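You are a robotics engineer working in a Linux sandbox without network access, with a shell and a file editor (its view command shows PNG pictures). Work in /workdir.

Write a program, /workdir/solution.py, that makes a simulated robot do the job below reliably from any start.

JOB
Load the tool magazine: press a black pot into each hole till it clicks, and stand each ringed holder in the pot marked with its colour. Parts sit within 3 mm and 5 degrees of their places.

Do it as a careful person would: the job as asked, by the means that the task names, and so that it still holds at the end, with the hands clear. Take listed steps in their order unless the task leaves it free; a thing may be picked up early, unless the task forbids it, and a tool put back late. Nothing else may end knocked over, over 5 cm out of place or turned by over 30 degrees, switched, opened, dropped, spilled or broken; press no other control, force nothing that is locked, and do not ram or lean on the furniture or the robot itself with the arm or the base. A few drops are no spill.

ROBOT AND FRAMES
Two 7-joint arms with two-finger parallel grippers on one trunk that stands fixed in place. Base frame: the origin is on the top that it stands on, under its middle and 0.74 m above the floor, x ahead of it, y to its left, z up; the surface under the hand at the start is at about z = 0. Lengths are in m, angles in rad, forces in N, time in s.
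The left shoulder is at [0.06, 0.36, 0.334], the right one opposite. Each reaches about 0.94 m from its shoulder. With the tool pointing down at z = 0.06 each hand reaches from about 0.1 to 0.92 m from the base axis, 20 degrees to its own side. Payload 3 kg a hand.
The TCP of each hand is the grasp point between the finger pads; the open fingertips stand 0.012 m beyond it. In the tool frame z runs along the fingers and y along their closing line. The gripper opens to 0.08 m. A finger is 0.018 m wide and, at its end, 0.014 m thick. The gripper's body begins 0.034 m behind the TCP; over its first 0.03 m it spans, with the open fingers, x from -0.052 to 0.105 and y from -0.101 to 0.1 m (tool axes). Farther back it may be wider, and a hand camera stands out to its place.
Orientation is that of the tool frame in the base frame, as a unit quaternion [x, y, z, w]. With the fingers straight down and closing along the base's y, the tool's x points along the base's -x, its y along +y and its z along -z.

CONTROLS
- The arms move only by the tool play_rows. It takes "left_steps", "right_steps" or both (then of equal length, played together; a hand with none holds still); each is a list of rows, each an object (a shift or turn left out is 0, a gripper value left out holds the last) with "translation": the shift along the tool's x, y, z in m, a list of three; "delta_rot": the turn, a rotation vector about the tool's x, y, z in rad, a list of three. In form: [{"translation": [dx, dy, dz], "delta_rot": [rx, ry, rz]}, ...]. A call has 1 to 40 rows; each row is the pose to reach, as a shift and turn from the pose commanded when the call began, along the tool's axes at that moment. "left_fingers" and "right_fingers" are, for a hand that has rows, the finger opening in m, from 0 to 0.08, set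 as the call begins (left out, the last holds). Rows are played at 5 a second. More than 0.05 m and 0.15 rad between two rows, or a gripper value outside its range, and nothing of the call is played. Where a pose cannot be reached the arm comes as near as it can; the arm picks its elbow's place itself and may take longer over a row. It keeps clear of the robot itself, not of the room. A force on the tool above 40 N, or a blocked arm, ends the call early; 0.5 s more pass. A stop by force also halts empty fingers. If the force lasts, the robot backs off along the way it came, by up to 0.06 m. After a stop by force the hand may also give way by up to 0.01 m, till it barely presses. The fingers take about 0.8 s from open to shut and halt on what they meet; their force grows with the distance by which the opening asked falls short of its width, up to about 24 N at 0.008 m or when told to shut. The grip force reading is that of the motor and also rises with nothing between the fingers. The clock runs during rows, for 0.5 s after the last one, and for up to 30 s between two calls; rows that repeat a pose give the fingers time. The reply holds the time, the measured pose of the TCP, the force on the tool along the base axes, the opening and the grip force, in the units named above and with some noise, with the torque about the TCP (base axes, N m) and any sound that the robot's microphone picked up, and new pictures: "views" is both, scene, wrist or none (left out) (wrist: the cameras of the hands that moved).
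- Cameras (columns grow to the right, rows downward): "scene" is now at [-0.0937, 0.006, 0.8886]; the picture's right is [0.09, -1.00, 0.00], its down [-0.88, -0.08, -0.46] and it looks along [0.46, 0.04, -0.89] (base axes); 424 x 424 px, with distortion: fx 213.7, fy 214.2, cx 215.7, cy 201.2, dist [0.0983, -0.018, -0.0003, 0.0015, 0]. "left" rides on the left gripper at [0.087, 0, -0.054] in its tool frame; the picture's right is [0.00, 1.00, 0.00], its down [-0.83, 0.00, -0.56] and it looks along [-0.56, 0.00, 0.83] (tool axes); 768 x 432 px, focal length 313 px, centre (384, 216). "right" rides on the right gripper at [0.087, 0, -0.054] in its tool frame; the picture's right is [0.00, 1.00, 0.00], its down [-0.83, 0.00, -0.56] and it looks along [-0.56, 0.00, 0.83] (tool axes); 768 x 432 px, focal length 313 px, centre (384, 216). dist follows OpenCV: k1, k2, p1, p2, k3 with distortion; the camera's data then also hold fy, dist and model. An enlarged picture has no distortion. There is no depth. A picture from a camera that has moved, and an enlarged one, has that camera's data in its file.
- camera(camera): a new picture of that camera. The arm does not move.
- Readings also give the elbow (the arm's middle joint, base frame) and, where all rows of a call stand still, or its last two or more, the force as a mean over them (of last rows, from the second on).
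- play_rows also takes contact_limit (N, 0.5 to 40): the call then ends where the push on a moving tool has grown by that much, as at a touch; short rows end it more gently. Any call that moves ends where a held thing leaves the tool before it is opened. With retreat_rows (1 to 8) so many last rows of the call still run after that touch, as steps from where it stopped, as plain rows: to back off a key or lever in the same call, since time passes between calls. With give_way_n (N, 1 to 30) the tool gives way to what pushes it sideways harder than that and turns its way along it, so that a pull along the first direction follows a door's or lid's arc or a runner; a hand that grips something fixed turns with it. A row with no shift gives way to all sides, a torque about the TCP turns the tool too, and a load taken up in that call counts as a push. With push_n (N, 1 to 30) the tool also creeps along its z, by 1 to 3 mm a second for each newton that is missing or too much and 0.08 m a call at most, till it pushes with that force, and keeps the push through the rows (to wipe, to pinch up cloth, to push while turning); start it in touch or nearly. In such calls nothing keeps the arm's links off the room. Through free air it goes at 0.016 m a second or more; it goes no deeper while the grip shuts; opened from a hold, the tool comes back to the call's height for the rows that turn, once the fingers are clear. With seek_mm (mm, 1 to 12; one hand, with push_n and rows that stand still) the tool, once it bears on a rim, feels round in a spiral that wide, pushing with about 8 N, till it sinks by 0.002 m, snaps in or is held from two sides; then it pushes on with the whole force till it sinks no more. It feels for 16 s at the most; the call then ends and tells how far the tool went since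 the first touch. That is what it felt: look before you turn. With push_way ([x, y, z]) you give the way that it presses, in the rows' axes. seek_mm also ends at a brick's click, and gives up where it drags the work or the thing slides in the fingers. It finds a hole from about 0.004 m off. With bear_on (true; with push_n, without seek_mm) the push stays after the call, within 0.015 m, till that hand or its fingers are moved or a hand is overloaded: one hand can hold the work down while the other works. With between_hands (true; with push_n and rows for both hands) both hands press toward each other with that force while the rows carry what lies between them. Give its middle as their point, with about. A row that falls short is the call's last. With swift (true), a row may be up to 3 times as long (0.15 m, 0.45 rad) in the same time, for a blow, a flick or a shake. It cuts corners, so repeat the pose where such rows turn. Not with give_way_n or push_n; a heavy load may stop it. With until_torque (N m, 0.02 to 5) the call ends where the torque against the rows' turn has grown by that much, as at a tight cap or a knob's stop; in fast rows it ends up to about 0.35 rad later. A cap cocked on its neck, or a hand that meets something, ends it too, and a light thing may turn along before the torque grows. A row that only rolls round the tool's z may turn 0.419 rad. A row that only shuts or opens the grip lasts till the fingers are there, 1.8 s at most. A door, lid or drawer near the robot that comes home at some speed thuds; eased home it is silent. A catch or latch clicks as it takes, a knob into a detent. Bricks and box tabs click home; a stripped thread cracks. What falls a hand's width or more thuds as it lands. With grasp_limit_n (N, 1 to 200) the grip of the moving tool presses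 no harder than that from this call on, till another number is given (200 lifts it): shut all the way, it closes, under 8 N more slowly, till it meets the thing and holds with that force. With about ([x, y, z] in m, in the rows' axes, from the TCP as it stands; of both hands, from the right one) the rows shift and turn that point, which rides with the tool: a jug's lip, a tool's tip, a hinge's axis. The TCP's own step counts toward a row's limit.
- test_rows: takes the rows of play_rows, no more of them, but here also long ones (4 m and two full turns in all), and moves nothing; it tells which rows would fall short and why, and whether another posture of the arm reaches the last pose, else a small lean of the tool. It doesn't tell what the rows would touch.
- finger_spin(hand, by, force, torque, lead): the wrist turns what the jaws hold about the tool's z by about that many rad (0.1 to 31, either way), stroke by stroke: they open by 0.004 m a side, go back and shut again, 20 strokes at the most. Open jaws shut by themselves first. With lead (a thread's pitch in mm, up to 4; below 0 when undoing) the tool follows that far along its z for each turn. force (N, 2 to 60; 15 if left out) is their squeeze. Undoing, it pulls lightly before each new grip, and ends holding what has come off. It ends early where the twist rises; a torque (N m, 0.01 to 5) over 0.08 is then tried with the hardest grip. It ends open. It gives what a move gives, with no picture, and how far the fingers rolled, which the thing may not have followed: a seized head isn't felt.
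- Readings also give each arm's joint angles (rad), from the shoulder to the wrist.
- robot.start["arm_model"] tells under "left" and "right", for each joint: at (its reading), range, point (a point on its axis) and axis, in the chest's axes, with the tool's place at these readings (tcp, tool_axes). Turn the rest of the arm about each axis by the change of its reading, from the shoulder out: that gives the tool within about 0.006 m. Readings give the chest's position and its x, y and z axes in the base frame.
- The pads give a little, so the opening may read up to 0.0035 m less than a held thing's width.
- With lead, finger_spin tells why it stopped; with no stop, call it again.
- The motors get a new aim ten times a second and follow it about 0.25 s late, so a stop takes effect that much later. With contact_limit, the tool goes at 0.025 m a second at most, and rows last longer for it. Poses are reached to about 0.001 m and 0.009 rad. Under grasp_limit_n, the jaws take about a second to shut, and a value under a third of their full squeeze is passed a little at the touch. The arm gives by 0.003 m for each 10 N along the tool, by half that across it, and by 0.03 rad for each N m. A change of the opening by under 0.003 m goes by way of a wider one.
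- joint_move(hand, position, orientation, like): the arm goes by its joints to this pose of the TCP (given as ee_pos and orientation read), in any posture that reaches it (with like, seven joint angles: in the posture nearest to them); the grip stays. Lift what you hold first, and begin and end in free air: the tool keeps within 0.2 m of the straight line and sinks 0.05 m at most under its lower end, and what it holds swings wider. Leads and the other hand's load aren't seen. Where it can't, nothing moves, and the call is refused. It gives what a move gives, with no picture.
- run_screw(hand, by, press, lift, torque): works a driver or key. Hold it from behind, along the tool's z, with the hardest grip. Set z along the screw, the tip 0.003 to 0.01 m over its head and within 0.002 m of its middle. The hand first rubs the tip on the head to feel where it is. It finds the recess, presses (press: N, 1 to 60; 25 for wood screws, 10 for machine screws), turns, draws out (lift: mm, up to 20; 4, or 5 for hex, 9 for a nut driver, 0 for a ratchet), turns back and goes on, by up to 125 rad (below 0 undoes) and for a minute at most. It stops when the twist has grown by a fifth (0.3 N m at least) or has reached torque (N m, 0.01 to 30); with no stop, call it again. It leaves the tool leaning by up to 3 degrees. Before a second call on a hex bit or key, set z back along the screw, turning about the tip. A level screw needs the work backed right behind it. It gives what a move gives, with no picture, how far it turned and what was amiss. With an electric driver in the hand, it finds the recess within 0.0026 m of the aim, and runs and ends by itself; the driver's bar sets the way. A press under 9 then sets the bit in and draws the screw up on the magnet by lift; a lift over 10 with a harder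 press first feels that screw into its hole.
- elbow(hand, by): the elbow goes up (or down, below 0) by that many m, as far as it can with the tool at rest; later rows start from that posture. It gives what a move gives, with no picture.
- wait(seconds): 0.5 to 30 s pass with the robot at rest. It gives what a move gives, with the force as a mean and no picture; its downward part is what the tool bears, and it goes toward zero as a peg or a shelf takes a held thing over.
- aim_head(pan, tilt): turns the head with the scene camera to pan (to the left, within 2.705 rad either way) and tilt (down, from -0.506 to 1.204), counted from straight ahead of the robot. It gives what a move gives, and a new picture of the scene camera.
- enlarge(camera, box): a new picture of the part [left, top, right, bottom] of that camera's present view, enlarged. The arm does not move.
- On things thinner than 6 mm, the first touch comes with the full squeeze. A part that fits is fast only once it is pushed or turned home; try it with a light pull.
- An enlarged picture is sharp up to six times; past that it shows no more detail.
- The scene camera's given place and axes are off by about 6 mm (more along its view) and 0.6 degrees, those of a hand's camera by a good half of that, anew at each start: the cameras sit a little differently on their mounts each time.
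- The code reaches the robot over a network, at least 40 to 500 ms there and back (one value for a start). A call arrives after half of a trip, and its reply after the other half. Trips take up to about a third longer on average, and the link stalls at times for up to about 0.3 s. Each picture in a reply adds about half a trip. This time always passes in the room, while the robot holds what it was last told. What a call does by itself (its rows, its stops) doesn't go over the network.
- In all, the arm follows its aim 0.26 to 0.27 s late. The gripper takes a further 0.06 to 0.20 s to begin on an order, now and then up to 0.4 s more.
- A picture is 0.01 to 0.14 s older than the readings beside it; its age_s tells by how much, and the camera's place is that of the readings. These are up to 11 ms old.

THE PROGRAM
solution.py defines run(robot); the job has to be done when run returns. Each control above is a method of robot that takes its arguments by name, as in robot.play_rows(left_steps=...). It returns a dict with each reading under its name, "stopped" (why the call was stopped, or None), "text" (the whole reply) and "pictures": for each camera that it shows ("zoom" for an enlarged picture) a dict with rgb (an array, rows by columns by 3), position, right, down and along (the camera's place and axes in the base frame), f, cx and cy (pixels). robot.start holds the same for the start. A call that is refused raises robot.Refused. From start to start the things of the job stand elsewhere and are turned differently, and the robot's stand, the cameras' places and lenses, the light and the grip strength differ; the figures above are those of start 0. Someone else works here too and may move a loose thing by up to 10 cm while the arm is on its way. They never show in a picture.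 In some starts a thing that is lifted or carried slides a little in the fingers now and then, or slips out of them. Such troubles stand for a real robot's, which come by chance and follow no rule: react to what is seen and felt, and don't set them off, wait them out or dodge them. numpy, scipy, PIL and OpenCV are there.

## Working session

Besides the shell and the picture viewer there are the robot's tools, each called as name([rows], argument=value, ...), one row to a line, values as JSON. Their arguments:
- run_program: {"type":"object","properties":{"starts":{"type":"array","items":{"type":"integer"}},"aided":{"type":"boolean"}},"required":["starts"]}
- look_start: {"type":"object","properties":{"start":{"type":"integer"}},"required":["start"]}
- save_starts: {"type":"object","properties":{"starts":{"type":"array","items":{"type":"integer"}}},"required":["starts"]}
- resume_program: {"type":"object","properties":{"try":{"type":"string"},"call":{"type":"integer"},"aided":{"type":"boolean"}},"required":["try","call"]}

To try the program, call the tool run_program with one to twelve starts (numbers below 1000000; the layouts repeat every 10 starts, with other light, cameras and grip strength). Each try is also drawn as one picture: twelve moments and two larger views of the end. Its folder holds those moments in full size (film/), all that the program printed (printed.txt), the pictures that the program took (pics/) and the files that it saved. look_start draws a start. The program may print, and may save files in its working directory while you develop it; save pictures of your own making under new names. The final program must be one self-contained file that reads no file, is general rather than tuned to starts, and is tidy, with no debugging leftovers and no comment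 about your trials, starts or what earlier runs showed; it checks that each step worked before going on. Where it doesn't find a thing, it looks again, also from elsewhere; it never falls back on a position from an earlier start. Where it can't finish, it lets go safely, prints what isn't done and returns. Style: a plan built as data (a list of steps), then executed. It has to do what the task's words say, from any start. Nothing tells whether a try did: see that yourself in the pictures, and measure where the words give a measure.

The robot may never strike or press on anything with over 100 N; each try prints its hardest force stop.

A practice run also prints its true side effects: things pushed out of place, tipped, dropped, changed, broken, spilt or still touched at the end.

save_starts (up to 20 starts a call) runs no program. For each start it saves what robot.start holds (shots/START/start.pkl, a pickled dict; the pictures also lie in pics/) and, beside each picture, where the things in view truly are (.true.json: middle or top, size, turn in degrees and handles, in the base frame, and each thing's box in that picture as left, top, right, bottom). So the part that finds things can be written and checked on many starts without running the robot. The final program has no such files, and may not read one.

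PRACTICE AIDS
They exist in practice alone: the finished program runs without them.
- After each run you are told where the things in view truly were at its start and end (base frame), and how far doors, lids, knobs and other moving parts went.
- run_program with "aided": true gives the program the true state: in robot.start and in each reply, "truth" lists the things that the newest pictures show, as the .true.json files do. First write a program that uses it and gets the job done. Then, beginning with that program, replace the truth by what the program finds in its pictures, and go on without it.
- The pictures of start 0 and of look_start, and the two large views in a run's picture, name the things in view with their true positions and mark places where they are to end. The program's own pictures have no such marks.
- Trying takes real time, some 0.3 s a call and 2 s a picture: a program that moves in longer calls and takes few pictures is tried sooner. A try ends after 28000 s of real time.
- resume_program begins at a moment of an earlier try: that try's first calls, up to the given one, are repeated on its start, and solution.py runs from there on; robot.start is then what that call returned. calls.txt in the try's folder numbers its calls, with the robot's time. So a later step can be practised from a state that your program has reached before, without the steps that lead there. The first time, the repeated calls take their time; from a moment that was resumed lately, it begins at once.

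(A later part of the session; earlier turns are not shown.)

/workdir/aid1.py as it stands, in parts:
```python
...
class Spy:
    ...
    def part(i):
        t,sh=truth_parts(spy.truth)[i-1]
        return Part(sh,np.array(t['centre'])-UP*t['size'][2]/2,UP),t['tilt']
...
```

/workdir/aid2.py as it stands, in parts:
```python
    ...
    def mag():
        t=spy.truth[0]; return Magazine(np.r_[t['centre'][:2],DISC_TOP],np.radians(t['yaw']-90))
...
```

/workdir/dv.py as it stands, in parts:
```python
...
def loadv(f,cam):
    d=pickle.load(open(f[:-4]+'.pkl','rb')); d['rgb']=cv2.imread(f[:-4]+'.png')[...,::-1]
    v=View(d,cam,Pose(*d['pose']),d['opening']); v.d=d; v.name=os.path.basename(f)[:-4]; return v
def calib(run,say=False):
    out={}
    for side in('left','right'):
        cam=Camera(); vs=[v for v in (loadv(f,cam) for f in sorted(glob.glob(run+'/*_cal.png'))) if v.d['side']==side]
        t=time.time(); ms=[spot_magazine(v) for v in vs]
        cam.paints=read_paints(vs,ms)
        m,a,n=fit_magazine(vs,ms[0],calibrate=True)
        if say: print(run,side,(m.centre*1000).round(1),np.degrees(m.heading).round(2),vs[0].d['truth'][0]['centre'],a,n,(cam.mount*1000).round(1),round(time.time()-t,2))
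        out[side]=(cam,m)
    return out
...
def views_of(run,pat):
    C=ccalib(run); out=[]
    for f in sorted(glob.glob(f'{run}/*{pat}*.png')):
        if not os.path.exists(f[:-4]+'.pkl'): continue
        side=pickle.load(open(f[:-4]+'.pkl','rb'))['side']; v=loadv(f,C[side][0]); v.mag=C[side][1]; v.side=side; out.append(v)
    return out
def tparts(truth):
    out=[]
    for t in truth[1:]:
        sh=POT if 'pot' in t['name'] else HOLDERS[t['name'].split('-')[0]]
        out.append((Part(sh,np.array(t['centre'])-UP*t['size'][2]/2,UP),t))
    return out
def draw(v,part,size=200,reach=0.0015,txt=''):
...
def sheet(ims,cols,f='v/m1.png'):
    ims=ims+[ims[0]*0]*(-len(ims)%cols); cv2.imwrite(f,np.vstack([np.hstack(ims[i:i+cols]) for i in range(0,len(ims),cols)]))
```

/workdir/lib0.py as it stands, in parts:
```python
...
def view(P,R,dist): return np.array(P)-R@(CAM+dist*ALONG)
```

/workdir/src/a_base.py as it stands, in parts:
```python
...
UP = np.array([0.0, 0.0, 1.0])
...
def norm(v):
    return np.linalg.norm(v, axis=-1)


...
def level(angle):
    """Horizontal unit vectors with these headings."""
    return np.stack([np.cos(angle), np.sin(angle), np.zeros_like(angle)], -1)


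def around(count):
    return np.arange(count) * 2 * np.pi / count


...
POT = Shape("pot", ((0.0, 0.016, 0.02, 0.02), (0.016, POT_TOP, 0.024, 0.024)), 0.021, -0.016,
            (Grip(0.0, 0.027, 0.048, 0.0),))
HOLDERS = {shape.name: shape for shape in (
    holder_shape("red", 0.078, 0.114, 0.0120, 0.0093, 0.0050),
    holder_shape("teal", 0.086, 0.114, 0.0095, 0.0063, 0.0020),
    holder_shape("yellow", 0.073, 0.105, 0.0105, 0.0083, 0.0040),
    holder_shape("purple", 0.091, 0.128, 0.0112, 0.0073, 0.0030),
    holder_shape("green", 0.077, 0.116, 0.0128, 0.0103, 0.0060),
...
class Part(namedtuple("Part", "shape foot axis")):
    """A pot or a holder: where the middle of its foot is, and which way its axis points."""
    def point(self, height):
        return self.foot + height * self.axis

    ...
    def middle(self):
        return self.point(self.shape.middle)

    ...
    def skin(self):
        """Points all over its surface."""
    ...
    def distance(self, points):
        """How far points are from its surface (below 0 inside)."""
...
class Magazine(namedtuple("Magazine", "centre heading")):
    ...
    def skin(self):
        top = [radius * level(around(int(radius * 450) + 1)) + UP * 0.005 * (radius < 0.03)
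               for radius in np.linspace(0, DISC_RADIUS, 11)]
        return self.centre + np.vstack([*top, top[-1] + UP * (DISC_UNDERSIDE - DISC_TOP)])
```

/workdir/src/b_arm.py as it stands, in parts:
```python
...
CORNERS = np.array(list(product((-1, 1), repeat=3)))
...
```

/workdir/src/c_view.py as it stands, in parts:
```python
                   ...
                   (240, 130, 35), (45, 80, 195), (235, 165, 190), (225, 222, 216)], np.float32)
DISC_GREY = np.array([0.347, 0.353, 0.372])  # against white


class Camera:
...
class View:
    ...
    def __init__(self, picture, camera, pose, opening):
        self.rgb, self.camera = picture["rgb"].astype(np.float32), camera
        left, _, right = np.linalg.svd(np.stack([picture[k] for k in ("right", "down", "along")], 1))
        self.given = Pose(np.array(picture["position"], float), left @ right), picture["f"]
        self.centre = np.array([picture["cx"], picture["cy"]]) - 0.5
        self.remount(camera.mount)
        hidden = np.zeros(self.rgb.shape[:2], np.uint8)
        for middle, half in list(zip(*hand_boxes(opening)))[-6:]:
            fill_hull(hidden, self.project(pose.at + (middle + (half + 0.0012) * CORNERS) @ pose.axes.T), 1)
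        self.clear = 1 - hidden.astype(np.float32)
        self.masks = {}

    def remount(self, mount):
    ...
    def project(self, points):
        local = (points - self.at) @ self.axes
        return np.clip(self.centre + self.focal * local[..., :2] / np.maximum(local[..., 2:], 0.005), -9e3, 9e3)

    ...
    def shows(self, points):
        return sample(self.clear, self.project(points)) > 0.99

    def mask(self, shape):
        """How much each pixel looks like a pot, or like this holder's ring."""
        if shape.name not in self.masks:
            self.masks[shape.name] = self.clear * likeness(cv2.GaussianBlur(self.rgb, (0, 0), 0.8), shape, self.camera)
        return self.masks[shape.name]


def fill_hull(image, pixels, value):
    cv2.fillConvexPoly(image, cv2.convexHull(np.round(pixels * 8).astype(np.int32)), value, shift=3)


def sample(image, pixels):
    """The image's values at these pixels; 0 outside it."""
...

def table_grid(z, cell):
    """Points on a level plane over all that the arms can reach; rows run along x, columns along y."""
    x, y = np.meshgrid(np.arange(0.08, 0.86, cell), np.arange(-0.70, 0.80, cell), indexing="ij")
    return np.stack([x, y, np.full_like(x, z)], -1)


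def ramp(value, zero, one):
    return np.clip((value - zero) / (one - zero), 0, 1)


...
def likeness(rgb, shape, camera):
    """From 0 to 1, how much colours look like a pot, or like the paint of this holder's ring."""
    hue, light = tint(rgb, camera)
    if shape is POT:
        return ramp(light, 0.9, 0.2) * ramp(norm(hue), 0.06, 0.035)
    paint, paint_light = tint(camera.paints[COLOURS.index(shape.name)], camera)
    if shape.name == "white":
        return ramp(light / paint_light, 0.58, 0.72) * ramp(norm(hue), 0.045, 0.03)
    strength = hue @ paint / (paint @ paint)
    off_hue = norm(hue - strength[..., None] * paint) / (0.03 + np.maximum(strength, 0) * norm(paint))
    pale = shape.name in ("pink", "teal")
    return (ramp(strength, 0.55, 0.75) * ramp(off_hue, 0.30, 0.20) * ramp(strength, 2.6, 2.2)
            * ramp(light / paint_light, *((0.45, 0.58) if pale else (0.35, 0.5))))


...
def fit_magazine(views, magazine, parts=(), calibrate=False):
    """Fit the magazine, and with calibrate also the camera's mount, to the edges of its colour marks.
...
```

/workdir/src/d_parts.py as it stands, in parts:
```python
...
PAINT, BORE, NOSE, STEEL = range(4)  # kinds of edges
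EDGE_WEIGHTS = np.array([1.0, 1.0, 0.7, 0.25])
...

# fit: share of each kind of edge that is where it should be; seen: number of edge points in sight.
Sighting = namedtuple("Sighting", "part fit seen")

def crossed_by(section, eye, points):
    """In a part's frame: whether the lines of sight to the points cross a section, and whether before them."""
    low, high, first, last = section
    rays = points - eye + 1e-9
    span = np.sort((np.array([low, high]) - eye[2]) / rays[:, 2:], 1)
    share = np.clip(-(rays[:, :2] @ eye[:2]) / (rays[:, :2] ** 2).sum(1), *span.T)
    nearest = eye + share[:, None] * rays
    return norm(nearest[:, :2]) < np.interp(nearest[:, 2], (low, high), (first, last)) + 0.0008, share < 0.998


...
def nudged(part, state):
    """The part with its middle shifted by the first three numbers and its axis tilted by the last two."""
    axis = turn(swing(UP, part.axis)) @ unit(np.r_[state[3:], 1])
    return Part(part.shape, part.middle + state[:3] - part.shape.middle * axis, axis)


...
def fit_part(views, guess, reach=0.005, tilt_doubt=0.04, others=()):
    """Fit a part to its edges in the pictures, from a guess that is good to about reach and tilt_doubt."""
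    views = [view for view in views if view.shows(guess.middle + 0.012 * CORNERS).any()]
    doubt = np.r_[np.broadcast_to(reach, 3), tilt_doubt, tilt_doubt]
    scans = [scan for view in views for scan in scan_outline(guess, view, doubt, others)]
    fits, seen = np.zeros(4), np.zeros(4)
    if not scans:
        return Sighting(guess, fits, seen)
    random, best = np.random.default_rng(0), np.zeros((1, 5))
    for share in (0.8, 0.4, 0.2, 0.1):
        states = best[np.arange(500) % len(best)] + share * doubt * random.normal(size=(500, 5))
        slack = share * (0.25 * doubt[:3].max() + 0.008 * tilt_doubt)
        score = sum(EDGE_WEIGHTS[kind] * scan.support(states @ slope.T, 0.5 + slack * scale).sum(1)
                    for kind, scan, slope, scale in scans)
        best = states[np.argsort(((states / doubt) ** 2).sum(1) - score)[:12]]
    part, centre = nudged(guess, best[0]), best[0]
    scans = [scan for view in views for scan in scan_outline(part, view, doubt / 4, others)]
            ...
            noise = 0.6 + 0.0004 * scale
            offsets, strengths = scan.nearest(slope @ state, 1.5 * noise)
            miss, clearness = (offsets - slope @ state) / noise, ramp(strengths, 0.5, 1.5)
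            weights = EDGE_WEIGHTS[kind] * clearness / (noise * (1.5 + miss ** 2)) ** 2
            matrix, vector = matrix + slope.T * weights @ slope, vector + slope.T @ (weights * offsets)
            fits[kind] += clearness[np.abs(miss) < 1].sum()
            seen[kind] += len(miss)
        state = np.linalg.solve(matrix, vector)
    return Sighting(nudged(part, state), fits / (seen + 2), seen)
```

View /workdir/v/m1.png

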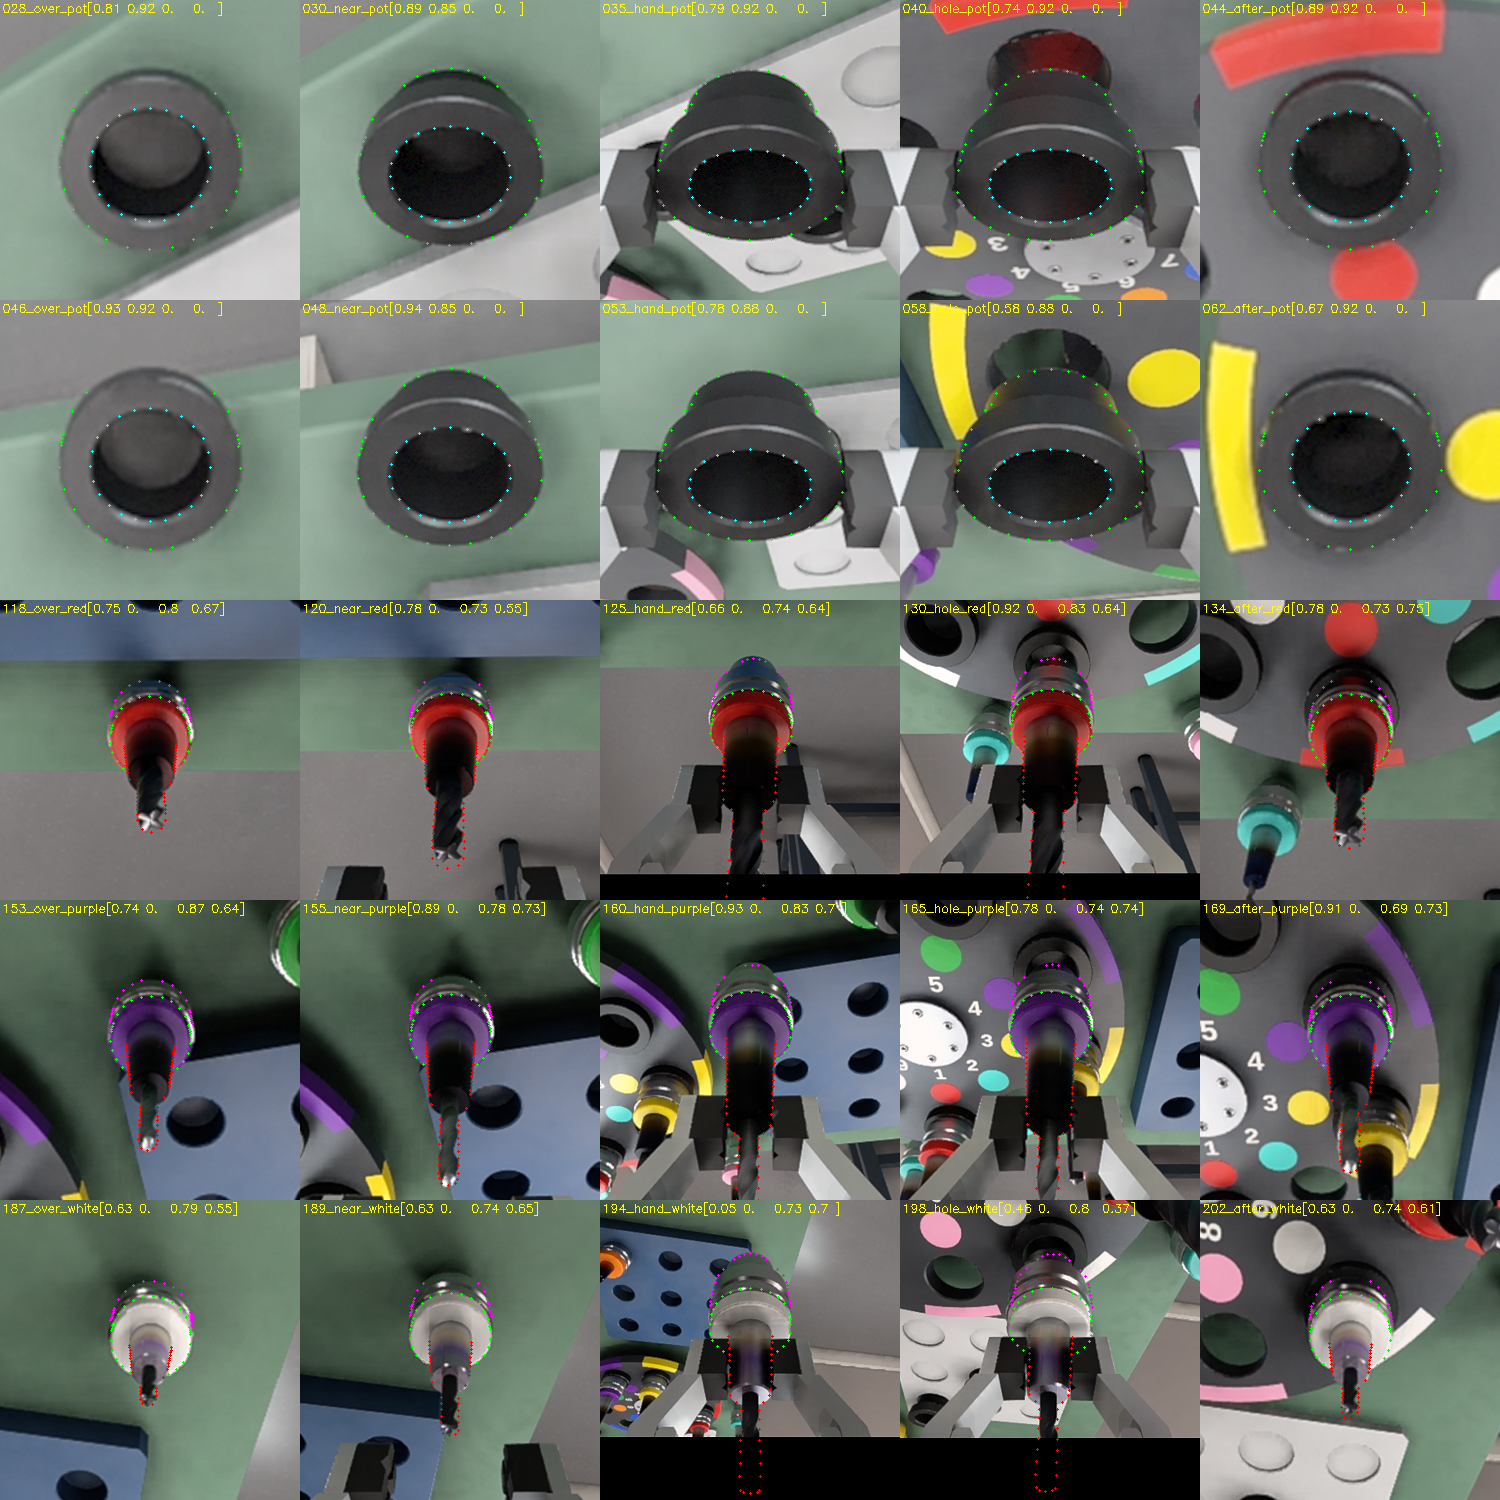

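```bash
cd /workdir && python3 - <<'E'
s=open('/workdir/src/c_view.py').read()
i,j=s.index("    def mask(self"),s.index("def fill_hull")
s=s[:i]+'''    def flattened(self, z):
        """The picture laid out on the table grid at a height, and where that is in sight."""
        pixels = self.project(table_grid(z))
        return sample(cv2.GaussianBlur(self.rgb, (0, 0), 0.8), pixels), sample(self.clear, pixels) > 0.99


'''+s[j:]
s=s.replace("        self.masks = {}\n","")
s=s.replace("def table_grid(z, cell):","def table_grid(z, cell=CELL):")
s=s.replace("# against white\n","# against white\nCELL = 0.004  # of maps of the table\n")
s=s.replace("ramp(light / paint_light, 0.58, 0.72)","ramp(light, 0.42, 0.8)")
open('/workdir/src/c_view.py','w').write(s)
E
cat >> src/d_parts.py <<'E'

def disc_kernel(outer, inner=-1.0):
    half = int(outer / CELL)
    radius = np.hypot(*np.mgrid[-half:half + 1, -half:half + 1]) * CELL
    return ((radius > inner) & (radius <= outer)).astype(np.uint8)


def zone_mean(image, zone):
    return cv2.filter2D(image.astype(np.float32), -1, (zone / zone.sum()).astype(np.float32))


def blobs(layers, shape, camera):
    """Places where the pictures agree on a small patch of the shape's colour, the clearest first."""
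    responses = []
    for flats in layers.values():
        alike = sum(likeness(rgb, shape, camera) * seen for rgb, seen in flats) / (0.3 + sum(seen for _, seen in flats))
        responses.append(zone_mean(alike, disc_kernel(0.021)) - zone_mean(alike, disc_kernel(0.04, 0.029)))
    best, heights = np.max(responses, 0), np.array(list(layers))[np.argmax(responses, 0)]
    peaks = (best == cv2.dilate(best, disc_kernel(0.02))) & (best > 0.05)
    order = np.argsort(-best[peaks])
    return (table_grid(0.0)[peaks] + np.outer(heights[peaks], UP))[order], best[peaks][order]

E
cat > t3.py <<'E'
from dv import *
E={}; F={}
for run in sorted(glob.glob('runs/009*')):
    t0=time.time()
    V=views_of(run,'survey')
    for side,shapes in(('left',HOLDERS.values()),('right',[POT])):
        vs=[v for v in V if v.side==side]; T=tparts(vs[0].d['truth'])
        layers={z:[v.flattened(z) for v in vs] for z in(.025,.035,.046,.058,.07,.082)}
        for sh in shapes:
            B,R=blobs(layers,sh,vs[0].camera); out=[]
            for k,(b,r) in enumerate(zip(B[:25 if sh is POT else 6],R)):
                s=fit_part(vs,Part(sh,b-UP*(sh.middle+.003),UP),(.004,.004,.008),.08)
                q=(s.fit*s.seen)@EDGE_WEIGHTS/(s.seen@EDGE_WEIGHTS+5)
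                d=min([(s.part.foot-p.foot)*1000 for p,t in T if p.shape is sh],key=norm)
                if sh is POT: out.append(f'{q:.2f}'+'*'*int(norm(d)<8))
                if norm(d)<8: E.setdefault(sh.name,[]).append(np.r_[k,r,q,s.fit,d,np.degrees(s.part.tilt)])
                elif sh is not POT or q<.75: F.setdefault(sh.name,[]).append(np.r_[r,q,s.fit,s.part.foot])
            if out: print(' '.join(out))
    print(run,time.time()-t0)
for k in E: a=np.array(E[k]); f=np.array(F[k]); print(k,len(a),'\n  ',a.min(0).round(2),'\n  ',a.max(0).round(2),'\n  F',f[np.argsort(-f[:,1])[:2]].round(2).tolist())
E
python3 t3.py
```

```text
0.84* 0.88 0.82* 0.86* 0.92 0.94* 0.88* 0.91* 0.91 0.09 0.08 0.08 0.11 0.08 0.10 0.19 0.29 0.11 0.06 0.11 0.17 0.31 0.22 0.11 0.04
runs/009_start10 5.920358180999756
0.84* 0.93 0.91* 0.80* 0.81 0.82* 0.81 0.85* 0.84* 0.10 0.09 0.39 0.26 0.13 0.17 0.09 0.10 0.11 0.12 0.05 0.30 0.25 0.31 0.07 0.11
runs/009_start11 6.028318881988525
0.85 0.92* 0.93* 0.88 0.92* 0.93* 0.90* 0.87 0.79* 0.09 0.26 0.25 0.35 0.08 0.09 0.05 0.27 0.29 0.24 0.31 0.15 0.10 0.14 0.29 0.25
runs/009_start12 5.710106611251831
0.58* 0.78* 0.75 0.66* 0.72* 0.63* 0.58 0.60 0.61* 0.08 0.09 0.24 0.11 0.12 0.12 0.12 0.16 0.13 0.36 0.08 0.19 0.12 0.19 0.23 0.00
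runs/009_start13 5.68583083152771
0.36* 0.59 0.46 0.45* 0.41 0.56* 0.40* 0.44 0.51 0.09 0.08 0.09 0.15 0.09 0.11 0.10 0.27 0.09 0.22 0.09 0.17 0.15 0.14 0.24 0.26
runs/009_start14 5.783573389053345
0.64 0.66 0.66* 0.76* 0.75* 0.74* 0.75* 0.66 0.85* 0.08 0.07 0.11 0.10 0.18 0.13 0.22 0.26 0.11 0.11 0.18 0.10 0.09 0.27 0.31 0.34
runs/009_start15 5.426666736602783
0.56 0.49 0.71* 0.63* 0.48* 0.74 0.44* 0.68* 0.66* 0.08 0.11 0.12 0.14 0.08 0.06 0.21 0.08 0.19 0.07 0.12 0.21 0.06 0.06 0.11 0.12
runs/009_start16 5.3594970703125
0.79* 0.78* 0.92 0.91 0.87* 0.86* 0.91* 0.86* 0.83 0.11 0.09 0.10 0.12 0.09 0.12 0.24 0.22 0.10 0.28 0.10 0.39 0.20 0.28 0.11 0.22
runs/009_start17 5.424148797988892
0.52* 0.57* 0.51 0.65* 0.53 0.52* 0.71 0.70* 0.70* 0.11 0.25 0.24 0.33 0.27 0.24 0.17 0.13 0.11 0.11 0.09 0.06 0.26 0.23 0.24 0.10
runs/009_start18 5.3354432582855225
0.86 0.86* 0.93* 0.93* 0.86* 0.82 0.90 0.87* 0.88* 0.07 0.23 0.31 0.13 0.08 0.31 0.29 0.09 0.15 0.08 0.11 0.30 0.05 0.22 0.29 0.00
runs/009_start19 5.364383697509766
red 9 
   [ 0.    0.35  0.43  0.37  0.    0.43  0.35 -1.88 -2.69 -2.88  0.22] 
   [0.   0.46 0.76 0.86 0.   0.84 0.69 3.62 4.35 4.33 2.79] 
  F [[0.08, 0.36, 0.07, 0.0, 0.68, 0.25, 0.24, 0.01, -0.02], [0.08, 0.33, 0.15, 0.0, 0.55, 0.5, 0.27, 0.06, -0.01]]
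teal 8 
   [ 0.    0.47  0.64  0.58  0.    0.84  0.37 -1.23 -1.76  1.19  0.15] 
   [0.   0.6  0.77 0.82 0.   0.95 0.7  4.67 0.62 3.79 4.83] 
  F [[0.57, 0.63, 0.67, 0.0, 0.76, 0.47, 0.7, 0.02, -0.01], [0.51, 0.45, 0.42, 0.0, 0.52, 0.41, 0.61, 0.3, 0.02]]
yellow 9 
   [ 0.    0.38  0.47  0.52  0.    0.46  0.37 -2.36 -1.8  -5.74  0.28] 
   [1.   0.55 0.82 0.86 0.   0.92 0.72 2.18 2.92 3.79 2.11] 
  F [[0.13, 0.34, 0.14, 0.0, 0.62, 0.32, 0.25, 0.09, 0.04], [0.11, 0.31, 0.15, 0.0, 0.55, 0.19, 0.26, 0.09, 0.04]]
purple 10 
   [ 0.    0.36  0.49  0.41  0.    0.53  0.53 -1.81 -2.75 -3.85  0.21] 
   [0.   0.48 0.75 0.79 0.   0.89 0.68 1.05 2.75 1.73 2.61] 
  F [[0.07, 0.28, 0.15, 0.0, 0.43, 0.34, 0.27, 0.12, 0.04], [0.08, 0.27, 0.24, 0.0, 0.3, 0.36, 0.27, 0.1, 0.03]]
green 10 
   [ 0.    0.26  0.45  0.24  0.    0.68  0.44 -3.71 -2.28 -1.93  0.31] 
   [3.   0.38 0.8  0.84 0.   0.89 0.77 1.2  2.4  6.05 2.26] 
  F [[0.08, 0.26, 0.12, 0.0, 0.45, 0.36, 0.2, 0.04, -0.02], [0.08, 0.26, 0.12, 0.0, 0.44, 0.37, 0.2, 0.04, -0.02]]
orange 10 
   [ 0.    0.49  0.53  0.48  0.    0.59  0.36 -2.27 -2.24 -3.37  0.17] 
   [0.   0.53 0.78 0.86 0.   0.87 0.69 0.53 3.74 3.49 1.9 ] 
  F [[0.14, 0.27, 0.17, 0.0, 0.42, 0.31, 0.2, 0.01, -0.02], [0.14, 0.27, 0.14, 0.0, 0.5, 0.39, 0.19, 0.01, -0.02]]
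blue 9 
   [ 0.    0.39  0.48  0.48  0.    0.54  0.26 -0.81 -2.13 -6.87  0.23] 
   [0.   0.49 0.8  0.87 0.   0.89 0.71 4.09 1.48 4.36 0.9 ] 
  F [[0.38, 0.57, 0.46, 0.0, 0.77, 0.36, 0.37, 0.44, -0.01], [0.29, 0.19, 0.19, 0.0, 0.23, 0.13, 0.39, -0.05, -0.02]]
white 10 
   [ 0.    0.53  0.54  0.55  0.    0.69  0.21 -1.93 -2.84 -0.79  0.31] 
   [5.   0.72 0.76 0.83 0.   0.88 0.56 1.26 1.65 2.53 2.77] 
  F [[0.62, 0.29, 0.28, 0.0, 0.32, 0.33, 0.26, 0.25, -0.01], [0.55, 0.29, 0.24, 0.0, 0.33, 0.45, 0.27, 0.14, 0.0]]
pot 58 
   [ 0.    0.46  0.36  0.33  0.36  0.    0.   -3.56 -2.44 -2.99  0.1 ] 
   [8.   0.85 0.94 0.97 0.97 0.   0.   3.64 1.84 3.22 4.29] 
  F [[0.66, 0.74, 0.79, 0.76, 0.0, 0.0, 0.38, -0.14, 0.0], [0.59, 0.71, 0.73, 0.76, 0.0, 0.0, 0.7, -0.21, 0.0]]
pink 9 
   [ 0.    0.18  0.38  0.11  0.    0.61  0.2  -2.93 -2.87 -3.58  0.78] 
   [2.   0.58 0.71 0.7  0.   0.96 0.58 1.48 0.89 3.37 3.03] 
  F [[0.47, 0.69, 0.63, 0.0, 0.81, 0.66, 0.61, 0.33, 0.0], [0.16, 0.28, 0.17, 0.0, 0.4, 0.55, 0.2, -0.03, -0.01]]
```

```bash
cd /workdir && cat > t4.py <<'E'
from dv import *
for run in ['runs/009_start14','runs/009_start16']:
    V=[v for v in views_of(run,'survey')+views_of(run,'cal') if v.side=='right']
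    print(run,(V[0].camera.mount*1000).round(1),{k:V[0].d[k] for k in V[0].d if k in('f','cx','cy','age_s','fy','dist')})
    for v in V:
        L=[]
        for p,t in tparts(v.d['truth']):
            if p.shape is POT and v.shows(p.middle+0.02*CORNERS).all():
                s=fit_part([v],p,.006,.01)
                if s.fit[1]>.7: L.append((v.project(p.middle).round().astype(int).tolist(),(v.project(s.part.middle)-v.project(p.middle)).round(1).tolist()))
        m,a,n=fit_magazine([v],v.mag)
        print(v.name,v.d.get('age_s'),((m.centre-v.mag.centre)*1000).round(1),a,L)
E
python3 t4.py
```

```text
runs/009_start14 [  2.1  -1.   -0.5  -3.8 -10.5  10.2  -0.5] {'f': 313.4, 'cx': 384.0, 'cy': 216.0, 'age_s': 0.074}
020_survey 0.074 [ 7.1 -1.7 -2.5] 39 [([407, 382], [-1.7, -0.4])]
022_survey 0.104 [0. 0. 0.] 0 [([406, 100], [2.5, 0.4]), ([588, 145], [-0.2, 2.5]), ([575, 207], [-0.9, 2.2]), ([534, 80], [1.3, 1.9]), ([452, 178], [0.3, 0.3]), ([664, 78], [-0.1, 4.3])]
024_survey 0.087 [ 3.9  3.9 -1.4] 152 [([163, 104], [1.3, -4.7]), ([349, 149], [1.5, -1.7]), ([353, 210], [0.2, -1.4]), ([282, 85], [2.5, -3.0]), ([225, 181], [0.1, -3.2]), ([409, 83], [2.7, -0.7])]
026_survey 0.094 [ 4.4 -0.3 -3.3] 240 [([370, 380], [-2.3, -0.9]), ([313, 324], [-1.7, -1.7]), ([426, 323], [-1.4, -0.4])]
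028_cal 0.079 [ 0.1  0.2 -0.1] 276 [([142, 324], [-2.5, -4.0]), ([80, 265], [-2.4, -5.4]), ([199, 265], [-0.8, -3.6])]
030_cal 0.104 [-0.  -0.2 -0.2] 286 [([335, 368], [-3.8, -0.9]), ([374, 380], [-3.8, -0.2]), ([320, 329], [-3.1, -1.3])]
032_cal 0.08 [ 0.  -0.2  0.3] 288 []
034_cal 0.094 [-0.  0. -0.] 288 []
runs/009_start16 [ 1.6 -1.6  6.2  1.2 -6.8  2.2 -1.6] {'f': 313.4, 'cx': 384.0, 'cy': 216.0, 'age_s': 0.022}
020_survey 0.022 [ 4.8 -1.6 -1.5] 36 [([528, 236], [-1.1, 0.9])]
022_survey 0.04 [3.5 1.4 0. ] 2 [([602, 210], [-0.8, 1.6]), ([593, 148], [-0.6, 1.7]), ([724, 214], [-1.7, 3.2]), ([483, 229], [-1.6, 0.8]), ([672, 81], [-0.1, 2.7])]
024_survey 0.021 [ 2.4  2.5 -0.9] 153 [([375, 208], [-0.8, -0.9]), ([349, 146], [-0.3, -1.1]), ([497, 212], [-0.6, 0.7]), ([261, 227], [-2.2, -1.2]), ([412, 79], [0.5, -0.6])]
026_survey 0.016 [ 3.1 -0.5 -2.2] 235 [([369, 383], [-3.0, 0.2]), ([318, 187], [-1.2, -1.0]), ([426, 325], [-2.3, 0.4])]
028_cal 0.036 [-0.   0.2 -0.2] 268 [([144, 324], [-3.1, -2.1]), ([299, 390], [-2.6, -0.5]), ([86, 116], [-2.1, -4.2]), ([203, 264], [-1.9, -2.0])]
030_cal 0.029 [-0.1  0.   0.2] 287 [([383, 372], [-3.1, 1.2]), ([334, 366], [-3.0, 0.9]), ([452, 327], [-2.2, 1.8]), ([345, 410], [-3.5, 1.2]), ([166, 322], [-4.1, -0.5]), ([320, 326], [-2.6, 0.6])]
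032_cal 0.027 [ 0.1 -0.  -0. ] 288 [([163, 169], [-1.3, -3.1])]
034_cal 0.043 [-0.  -0.1  0. ] 288 []
```

```bash
cd /workdir && python3 - <<'E'
s=open('/workdir/dv.py').read()
s=s.replace("        m,a,n=fit_magazine(vs,ms[0],calibrate=True)","        vs+=[v for v in (loadv(f,cam) for f in sorted(glob.glob(run+'/*_survey.png'))) if v.d['side']==side]\n        m,a,n=fit_magazine(vs,ms[0],calibrate=True)")
open('/workdir/dv.py','w').write(s)
E
rm runs/*/calib.pk; python3 t4.py; python3 t3.py
```

```text
runs/009_start14 [ 0.2 -1.  -0.8 -4.2 -4.1 -5.3  0.5] {'f': 313.4, 'cx': 384.0, 'cy': 216.0, 'age_s': 0.074}
020_survey 0.074 [-0.6  1.  -0.4] 39 [([404, 382], [1.3, -0.5])]
022_survey 0.104 [0.1 0.  0. ] 2 [([408, 100], [0.9, 0.1]), ([588, 148], [-0.2, -0.9]), ([574, 210], [0.1, -0.7]), ([536, 83], [-0.1, -0.8]), ([452, 179], [0.2, -0.7]), ([664, 83], [-0.5, -0.6])]
024_survey 0.087 [-0.1  0.8 -0.9] 152 [([164, 100], [0.8, -0.6]), ([349, 148], [0.8, -1.0]), ([353, 209], [0.5, -0.8]), ([284, 83], [0.9, -1.0]), ([225, 178], [0.5, -0.5]), ([411, 83], [0.8, -1.0])]
026_survey 0.094 [ 0.2  0.6 -0.8] 245 [([367, 379], [0.6, -0.6]), ([311, 323], [0.5, -0.6]), ([424, 323], [0.6, -0.9])]
028_cal 0.079 [ 0.1  0.4 -0.2] 276 [([139, 320], [0.7, -0.7]), ([77, 260], [0.6, -0.9]), ([197, 262], [0.9, -0.8])]
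030_cal 0.104 [-0.1 -0.3 -0.2] 286 [([332, 367], [-0.6, -0.2]), ([371, 379], [-0.5, -0.0]), ([318, 328], [-0.7, -0.3])]
032_cal 0.08 [ 0.  -0.2  0.2] 288 []
034_cal 0.094 [ 0.   0.  -0.1] 288 []
runs/009_start16 [ 0.2 -1.9  6.4  0.6 -2.3 -8.2 -1.4] {'f': 313.4, 'cx': 384.0, 'cy': 216.0, 'age_s': 0.022}
020_survey 0.022 [-0.3  0.7 -0.2] 36 [([527, 237], [-0.5, -0.6])]
022_survey 0.04 [-0.2 -0.1 -0. ] 2 [([601, 213], [-0.0, -0.8]), ([593, 151], [-0.6, -0.7]), ([722, 218], [0.0, -0.4]), ([482, 230], [-1.1, -0.2]), ([672, 85], [-0.5, -0.8])]
024_survey 0.021 [-0.2  0.4 -0.6] 153 [([375, 208], [-0.6, -0.8]), ([350, 146], [-0.8, -0.7]), ([497, 213], [-0.2, -0.6]), ([260, 226], [-1.5, -0.0]), ([414, 79], [-0.8, -0.9])]
026_survey 0.016 [ 0.3  0.1 -0.4] 239 [([367, 383], [-1.0, 0.2]), ([318, 186], [-1.1, -0.3]), ([425, 326], [-0.9, -0.1])]
028_cal 0.036 [-0.1  0.4 -0.2] 268 [([142, 322], [-0.8, -0.1]), ([297, 389], [-0.4, -0.0]), ([85, 113], [-1.4, -0.6]), ([201, 262], [-0.6, -0.4])]
030_cal 0.029 [-0.1 -0.1  0.1] 287 [([381, 372], [-0.9, 1.2]), ([332, 366], [-0.9, 1.2]), ([451, 328], [-0.6, 1.1]), ([342, 410], [-0.9, 1.5]), ([163, 320], [-1.8, 1.3]), ([318, 326], [-1.0, 1.0])]
032_cal 0.027 [ 0.2 -0.1 -0.1] 288 [([162, 167], [-0.9, -0.7])]
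034_cal 0.043 [-0. -0. -0.] 288 []
0.86* 0.86 0.88* 0.92* 0.92 0.94* 0.90* 0.89* 0.91 0.09 0.09 0.12 0.12 0.16 0.09 0.25 0.10 0.31 0.15 0.06 0.18 0.12 0.12 0.30 0.24
runs/009_start10 5.484983682632446
0.86* 0.93 0.91* 0.83* 0.90 0.86* 0.80 0.88* 0.84* 0.08 0.11 0.39 0.20 0.25 0.11 0.10 0.12 0.11 0.06 0.12 0.30 0.29 0.26 0.30 0.10
runs/009_start11 5.726584196090698
0.86 0.93* 0.94* 0.89 0.92* 0.92* 0.90* 0.84 0.79* 0.10 0.24 0.24 0.05 0.39 0.07 0.10 0.28 0.09 0.28 0.31 0.16 0.29 0.11 0.13 0.26
runs/009_start12 5.490281105041504
0.82* 0.88* 0.87 0.92* 0.72* 0.94* 0.88 0.90 0.85* 0.10 0.07 0.26 0.10 0.09 0.12 0.10 0.23 0.12 0.06 0.39 0.08 0.26 0.11 0.18 0.19
runs/009_start13 5.448241710662842
0.86* 0.91* 0.79 0.91* 0.86* 0.93* 0.90* 0.90 0.89 0.09 0.11 0.09 0.11 0.09 0.29 0.06 0.11 0.09 0.12 0.13 0.13 0.13 0.30 0.19 0.13
runs/009_start14 3.227332830429077
0.83 0.82 0.88* 0.87* 0.92* 0.79* 0.90* 0.87 0.89* 0.08 0.07 0.10 0.12 0.15 0.11 0.13 0.28 0.27 0.21 0.10 0.08 0.10 0.17 0.28 0.26
runs/009_start15 5.860531568527222
0.88 0.86 0.87* 0.91* 0.80 0.91* 0.90* 0.89* 0.91* 0.08 0.09 0.12 0.08 0.05 0.24 0.09 0.23 0.08 0.22 0.07 0.07 0.16 0.06 0.09 0.02
runs/009_start16 3.461812973022461
0.81* 0.87* 0.89 0.89 0.86* 0.93* 0.89* 0.91* 0.91 0.09 0.08 0.13 0.14 0.12 0.12 0.15 0.25 0.09 0.28 0.07 0.31 0.38 0.22 0.13 0.09
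runs/009_start17 5.846261978149414
0.95* 0.84* 0.81 0.89* 0.88 0.84* 0.89 0.83* 0.75* 0.24 0.12 0.26 0.24 0.24 0.16 0.25 0.10 0.09 0.16 0.22 0.05 0.12 0.27 0.12 0.33
runs/009_start18 5.717796325683594
0.88 0.84* 0.92* 0.92* 0.90* 0.80 0.92 0.87* 0.86* 0.08 0.23 0.13 0.28 0.12 0.29 0.13 0.25 0.10 0.11 0.12 0.13 0.13 0.06 0.05 0.27
runs/009_start19 6.070181131362915
red 9 
   [ 0.    0.35  0.52  0.32  0.    0.73  0.41 -1.67 -0.33 -4.13  0.17] 
   [0.   0.46 0.81 0.91 0.   0.8  0.74 0.61 3.5  4.26 5.01] 
  F [[0.1, 0.36, 0.06, 0.0, 0.73, 0.33, 0.29, 0.04, -0.01], [0.08, 0.32, 0.08, 0.0, 0.48, 0.75, 0.27, 0.07, 0.01]]
teal 9 
   [ 0.    0.47  0.7   0.58  0.    0.86  0.37 -0.96 -1.96  0.13  0.16] 
   [0.   0.61 0.77 0.77 0.   0.95 0.72 1.89 0.83 5.41 5.01] 
  F [[0.57, 0.61, 0.63, 0.0, 0.75, 0.41, 0.7, 0.02, -0.02], [0.11, 0.33, 0.17, 0.0, 0.53, 0.37, 0.26, 0.09, -0.02]]
yellow 9 
   [ 0.    0.38  0.67  0.69  0.    0.71  0.19 -1.93 -1.51 -0.31  0.21] 
   [1.   0.56 0.79 0.87 0.   0.89 0.68 1.22 1.38 3.38 2.33] 
  F [[0.13, 0.34, 0.13, 0.0, 0.63, 0.32, 0.25, 0.09, 0.04], [0.16, 0.33, 0.18, 0.0, 0.56, 0.39, 0.27, 0.08, -0.01]]
purple 8 
   [ 0.    0.36  0.71  0.67  0.    0.8   0.49 -1.04 -3.16 -1.42  0.3 ] 
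   [0.   0.49 0.79 0.83 0.   0.87 0.61 0.76 1.45 0.57 3.08] 
  F [[0.42, 0.64, 0.47, 0.0, 0.85, 0.71, 0.38, 0.51, -0.01], [0.38, 0.6, 0.46, 0.0, 0.76, 0.53, 0.37, 0.37, -0.01]]
green 10 
   [ 0.    0.25  0.59  0.51  0.    0.65  0.41 -0.69 -1.85 -5.5   0.13] 
   [3.   0.38 0.83 0.9  0.   0.88 0.8  1.65 2.58 4.76 2.72] 
  F [[0.07, 0.29, 0.14, 0.0, 0.5, 0.53, 0.21, 0.05, 0.0], [0.08, 0.26, 0.12, 0.0, 0.48, 0.29, 0.2, 0.04, -0.02]]
orange 10 
   [ 0.    0.49  0.68  0.71  0.    0.72  0.35 -0.98 -2.4  -1.31  0.46] 
   [0.   0.54 0.82 0.93 0.   0.84 0.73 0.82 1.37 3.53 1.89] 
  F [[0.1, 0.35, 0.44, 0.0, 0.0, 0.43, 0.15, 0.01, -0.02], [0.08, 0.27, 0.11, 0.0, 0.46, 0.34, 0.21, 0.18, 0.02]]
blue 10 
   [ 0.    0.37  0.59  0.46  0.    0.63  0.34 -1.99 -0.52 -4.55  0.21] 
   [0.   0.49 0.81 0.9  0.   0.84 0.74 1.14 5.94 4.01 3.92] 
  F [[0.29, 0.2, 0.22, 0.0, 0.19, 0.28, 0.39, -0.04, -0.02], [0.29, 0.19, 0.19, 0.0, 0.19, 0.3, 0.39, -0.04, -0.02]]
white 10 
   [ 0.    0.52  0.56  0.51  0.    0.73  0.25 -1.85 -0.66 -2.03  0.29] 
   [4.   0.72 0.77 0.91 0.   0.86 0.47 1.99 0.99 3.52 1.39] 
  F [[0.56, 0.33, 0.27, 0.0, 0.41, 0.35, 0.27, 0.15, -0.01], [0.55, 0.31, 0.24, 0.0, 0.4, 0.34, 0.28, 0.14, -0.0]]
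pot 60 
   [ 0.    0.46  0.72  0.7   0.82  0.    0.   -1.3  -2.37 -1.15  0.08] 
   [8.   0.85 0.95 0.98 0.98 0.   0.   1.25 1.93 2.95 1.93] 
  F [[0.33, 0.39, 0.34, 0.54, 0.0, 0.0, 0.4, 0.05, 0.02], [0.31, 0.39, 0.31, 0.58, 0.0, 0.0, 0.41, 0.04, 0.03]]
pink 9 
   [ 0.    0.19  0.39  0.17  0.    0.7   0.35 -0.53 -2.36 -1.96  0.31] 
   [2.   0.58 0.75 0.75 0.   0.97 0.65 1.8  0.42 2.23 2.81] 
  F [[0.47, 0.63, 0.58, 0.0, 0.72, 0.72, 0.62, 0.33, 0.0], [0.15, 0.26, 0.21, 0.0, 0.34, 0.37, 0.21, -0.02, 0.0]]
```

```bash
cd /workdir && python3 - <<'E'
s=open('/workdir/src/d_parts.py').read()
i,j=s.index("# fit: share"),s.index("def crossed_by")
s=s[:i]+'''SURE, LIKELY = 0.62, 0.48  # shares of a part's edges that are where they should be

# seen: the number of edge points in sight.
Sighting = namedtuple("Sighting", "part sureness seen")


'''+s[j:]
s=s.replace('''    fits, seen = np.zeros(4), np.zeros(4)
    if not scans:
        return Sighting(guess, fits, seen)
''','''    if not scans:
        return Sighting(guess, 0.0, 0)
''')
s=s.replace('''    return Sighting(nudged(part, state), fits / (seen + 2), seen)
''','''    sureness = min(fits @ EDGE_WEIGHTS / (seen @ EDGE_WEIGHTS + 5), 0.3 + fits[PAINT] / (seen[PAINT] + 2))
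    return Sighting(nudged(part, state), sureness, seen[:STEEL].sum())
''')
s=s.replace("    return (table_grid(0.0)[peaks] + np.outer(heights[peaks], UP))[order], best[peaks][order]\n","    return (table_grid(0.0)[peaks] + np.outer(heights[peaks], UP))[order]\n")
s=s.replace("def blobs(layers, shape, camera):","def blobs(layers, shape, camera):")
s+='''
def resting(shape, middle, axis):
    """The part with its middle here, raised if it would sink into the table."""
    part = Part(shape, middle - shape.middle * axis, axis)
    return part._replace(foot=part.foot - UP * min(part.skin()[:, 2].min(), 0))


def best_of(sightings):
    return max(sightings, key=lambda sighting: sighting.sureness)


def fit_standing(views, shape, spot, others):
    """Fit a part that stands, or nearly so, to a patch of its colour."""
    first = fit_part(views, resting(shape, spot - 0.003 * UP, UP), (0.004, 0.004, 0.008), 0.08, others)
    return first if first.sureness < 0.35 else fit_part(views, resting(shape, first.part.middle, first.part.axis), 0.003, 0.05, others)


def fit_fallen(views, shape, spot, others):
    """Fit a part that may lie any way to a patch of its colour."""
    nearest = sorted((view for view in views if view.shows(spot + 0.01 * CORNERS).all()), key=lambda view: norm(view.at - spot))
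    tilts = ((0.6, 8), (1.3, 12), (2.1, 8), (np.pi, 1)) if shape is POT else ((0.5, 8), (1.0, 12), (1.6, 16), (2.1, 12))
    axes = np.vstack([np.sin(tilt) * level(around(count)) + np.cos(tilt) * UP for tilt, count in tilts])
    rough = [fit_part(nearest[:3], resting(shape, spot - 0.012 * UP, axis), (0.006, 0.006, 0.01), 0.16, others) for axis in axes]
    rough.sort(key=lambda sighting: -sighting.sureness)
    better = best_of(fit_part(views, sighting.part, 0.005, 0.1, others) for sighting in rough[:4])
    return fit_part(views, better.part, 0.003, 0.05, others)


def find_parts(views, shapes, known, is_free):
    """Search the pictures for one more part of each of the shapes, besides those known."""
    if not shapes:
        return []
    layers = {z: [view.flattened(z) for view in views] for z in (0.025, 0.035, 0.046, 0.058, 0.07, 0.082)}
    spots = {shape.name: blobs(layers, shape, views[0].camera) for shape in set(shapes)}
    shapes, found = list(shapes), []
    for fit, enough, patience in ((fit_standing, SURE, 6), (fit_any_way, LIKELY, 3)):
        for shape in dict.fromkeys(shapes):
            misses = 0
            for spot in spots[shape.name]:
                others = [part for part in known + found if norm(part.middle - spot) < 0.2]
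                if shape in shapes and misses < patience and is_free(spot, shape) and not is_taken(spot, others, 0.006):
                    sighting = fit(views, shape, spot, others)
                    if sighting.sureness > enough and not is_taken(sighting.part.middle, others, 0.012):
                        found.append(sighting.part)
                        shapes.remove(shape)
                    else:
                        misses += 1
    return found


def fit_any_way(views, shape, spot, others):
    standing, fallen = fit_standing(views, shape, spot, others), fit_fallen(views, shape, spot, others)
    return standing if standing.sureness > fallen.sureness - 0.03 else fallen


def is_taken(spot, parts, within):
    return any(part.distance(spot) < within for part in parts)

'''
open('/workdir/src/d_parts.py','w').write(s)
E
cat > t3.py <<'E'
from dv import *
ims=[]
for run in sorted(glob.glob('runs/009*')):
    t0=time.time()
    V=views_of(run,'survey')
    for side,shapes in(('left',list(HOLDERS.values())),):
        vs=[v for v in V if v.side==side]; T=tparts(vs[0].d['truth'])
        F=find_parts(vs,shapes,[],lambda spot,sh: spot[0]>0.19 and not(spot[0]<.31 and spot[1]<.27))
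        for q in F:
            p,t=[x for x in T if x[0].shape is q.shape][0]
            e=(q.point(t['size'][2]/2)-t['centre'])*1000; s=fit_part(vs,q,.002,.02,[x for x in F if x is not q])
            if norm(e)>3.5 or np.degrees(q.tilt)>2.5 or s.sureness<.66:
                print('  ',q.shape.name,e.round(1),np.degrees(q.tilt).round(1),t['tilt'],round(s.sureness,2),s.seen)
                ims+=[draw(v,q,160,txt=run[-2:]+q.shape.name) for v in vs if v.shows(q.middle[None]).all()][:3]
    print(run,len(F),round(time.time()-t0,1))
sheet(ims,9)
E
python3 t3.py
```

```text
   pink [-0.1 -0.3  0.3] 11.3 12 0.75 177.0
runs/009_start10 9 2.6
   red [-0.9 -0.   4.4] 0.4 0 0.78 136.0
   teal [ 3.7 -7.  -2.9] 0.4 0 0.64 71.0
   yellow [-0.3  0.1  3.6] 1.0 0 0.84 105.0
   green [0.4 0.2 4.1] 2.8 0 0.73 120.0
   orange [-0.3  0.5  3.6] 0.3 0 0.76 189.0
   pink [0.2 0.2 0.5] 2.8 0 0.7 132.0
runs/009_start11 9 2.6
runs/009_start12 9 2.6
runs/009_start13 8 4.8
   teal [-1.5  2.8  5.4] 5.3 0 0.74 85.0
   yellow [0.5 0.9 1.4] 2.5 0 0.78 110.0
runs/009_start14 9 2.7
   red [-1.1 -0.   4.7] 1.0 0 0.7 134.0
   yellow [-1.   0.4  3.4] 1.3 0 0.73 114.0
   green [-0.2  0.5  4.4] 0.3 0 0.66 132.0
   blue [-0.9 -0.5  4.5] 0.7 0 0.69 243.0
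   pink [-0.5  1.4  3.1] 1.1 0 0.64 121.0
   white [-0.6  0.5  3.5] 0.9 0 0.63 126.0
runs/009_start15 9 2.6
   pink [-0.2  1.4  1.8] 2.9 0 0.77 119.0
runs/009_start16 8 7.9
runs/009_start17 9 2.5
   red [-0.8  0.5  3.8] 0.4 0 0.73 184.0
   green [-1.1  0.9  4. ] 2.8 0 0.72 90.0
   blue [-0.1 -0.3  4. ] 0.5 0 0.63 126.0
runs/009_start18 8 6.9
   red [-0.9  0.1  3.7] 1.0 0 0.83 119.0
   blue [-0.6 -0.3  3.7] 0.5 0 0.8 204.0
runs/009_start19 9 2.5
```

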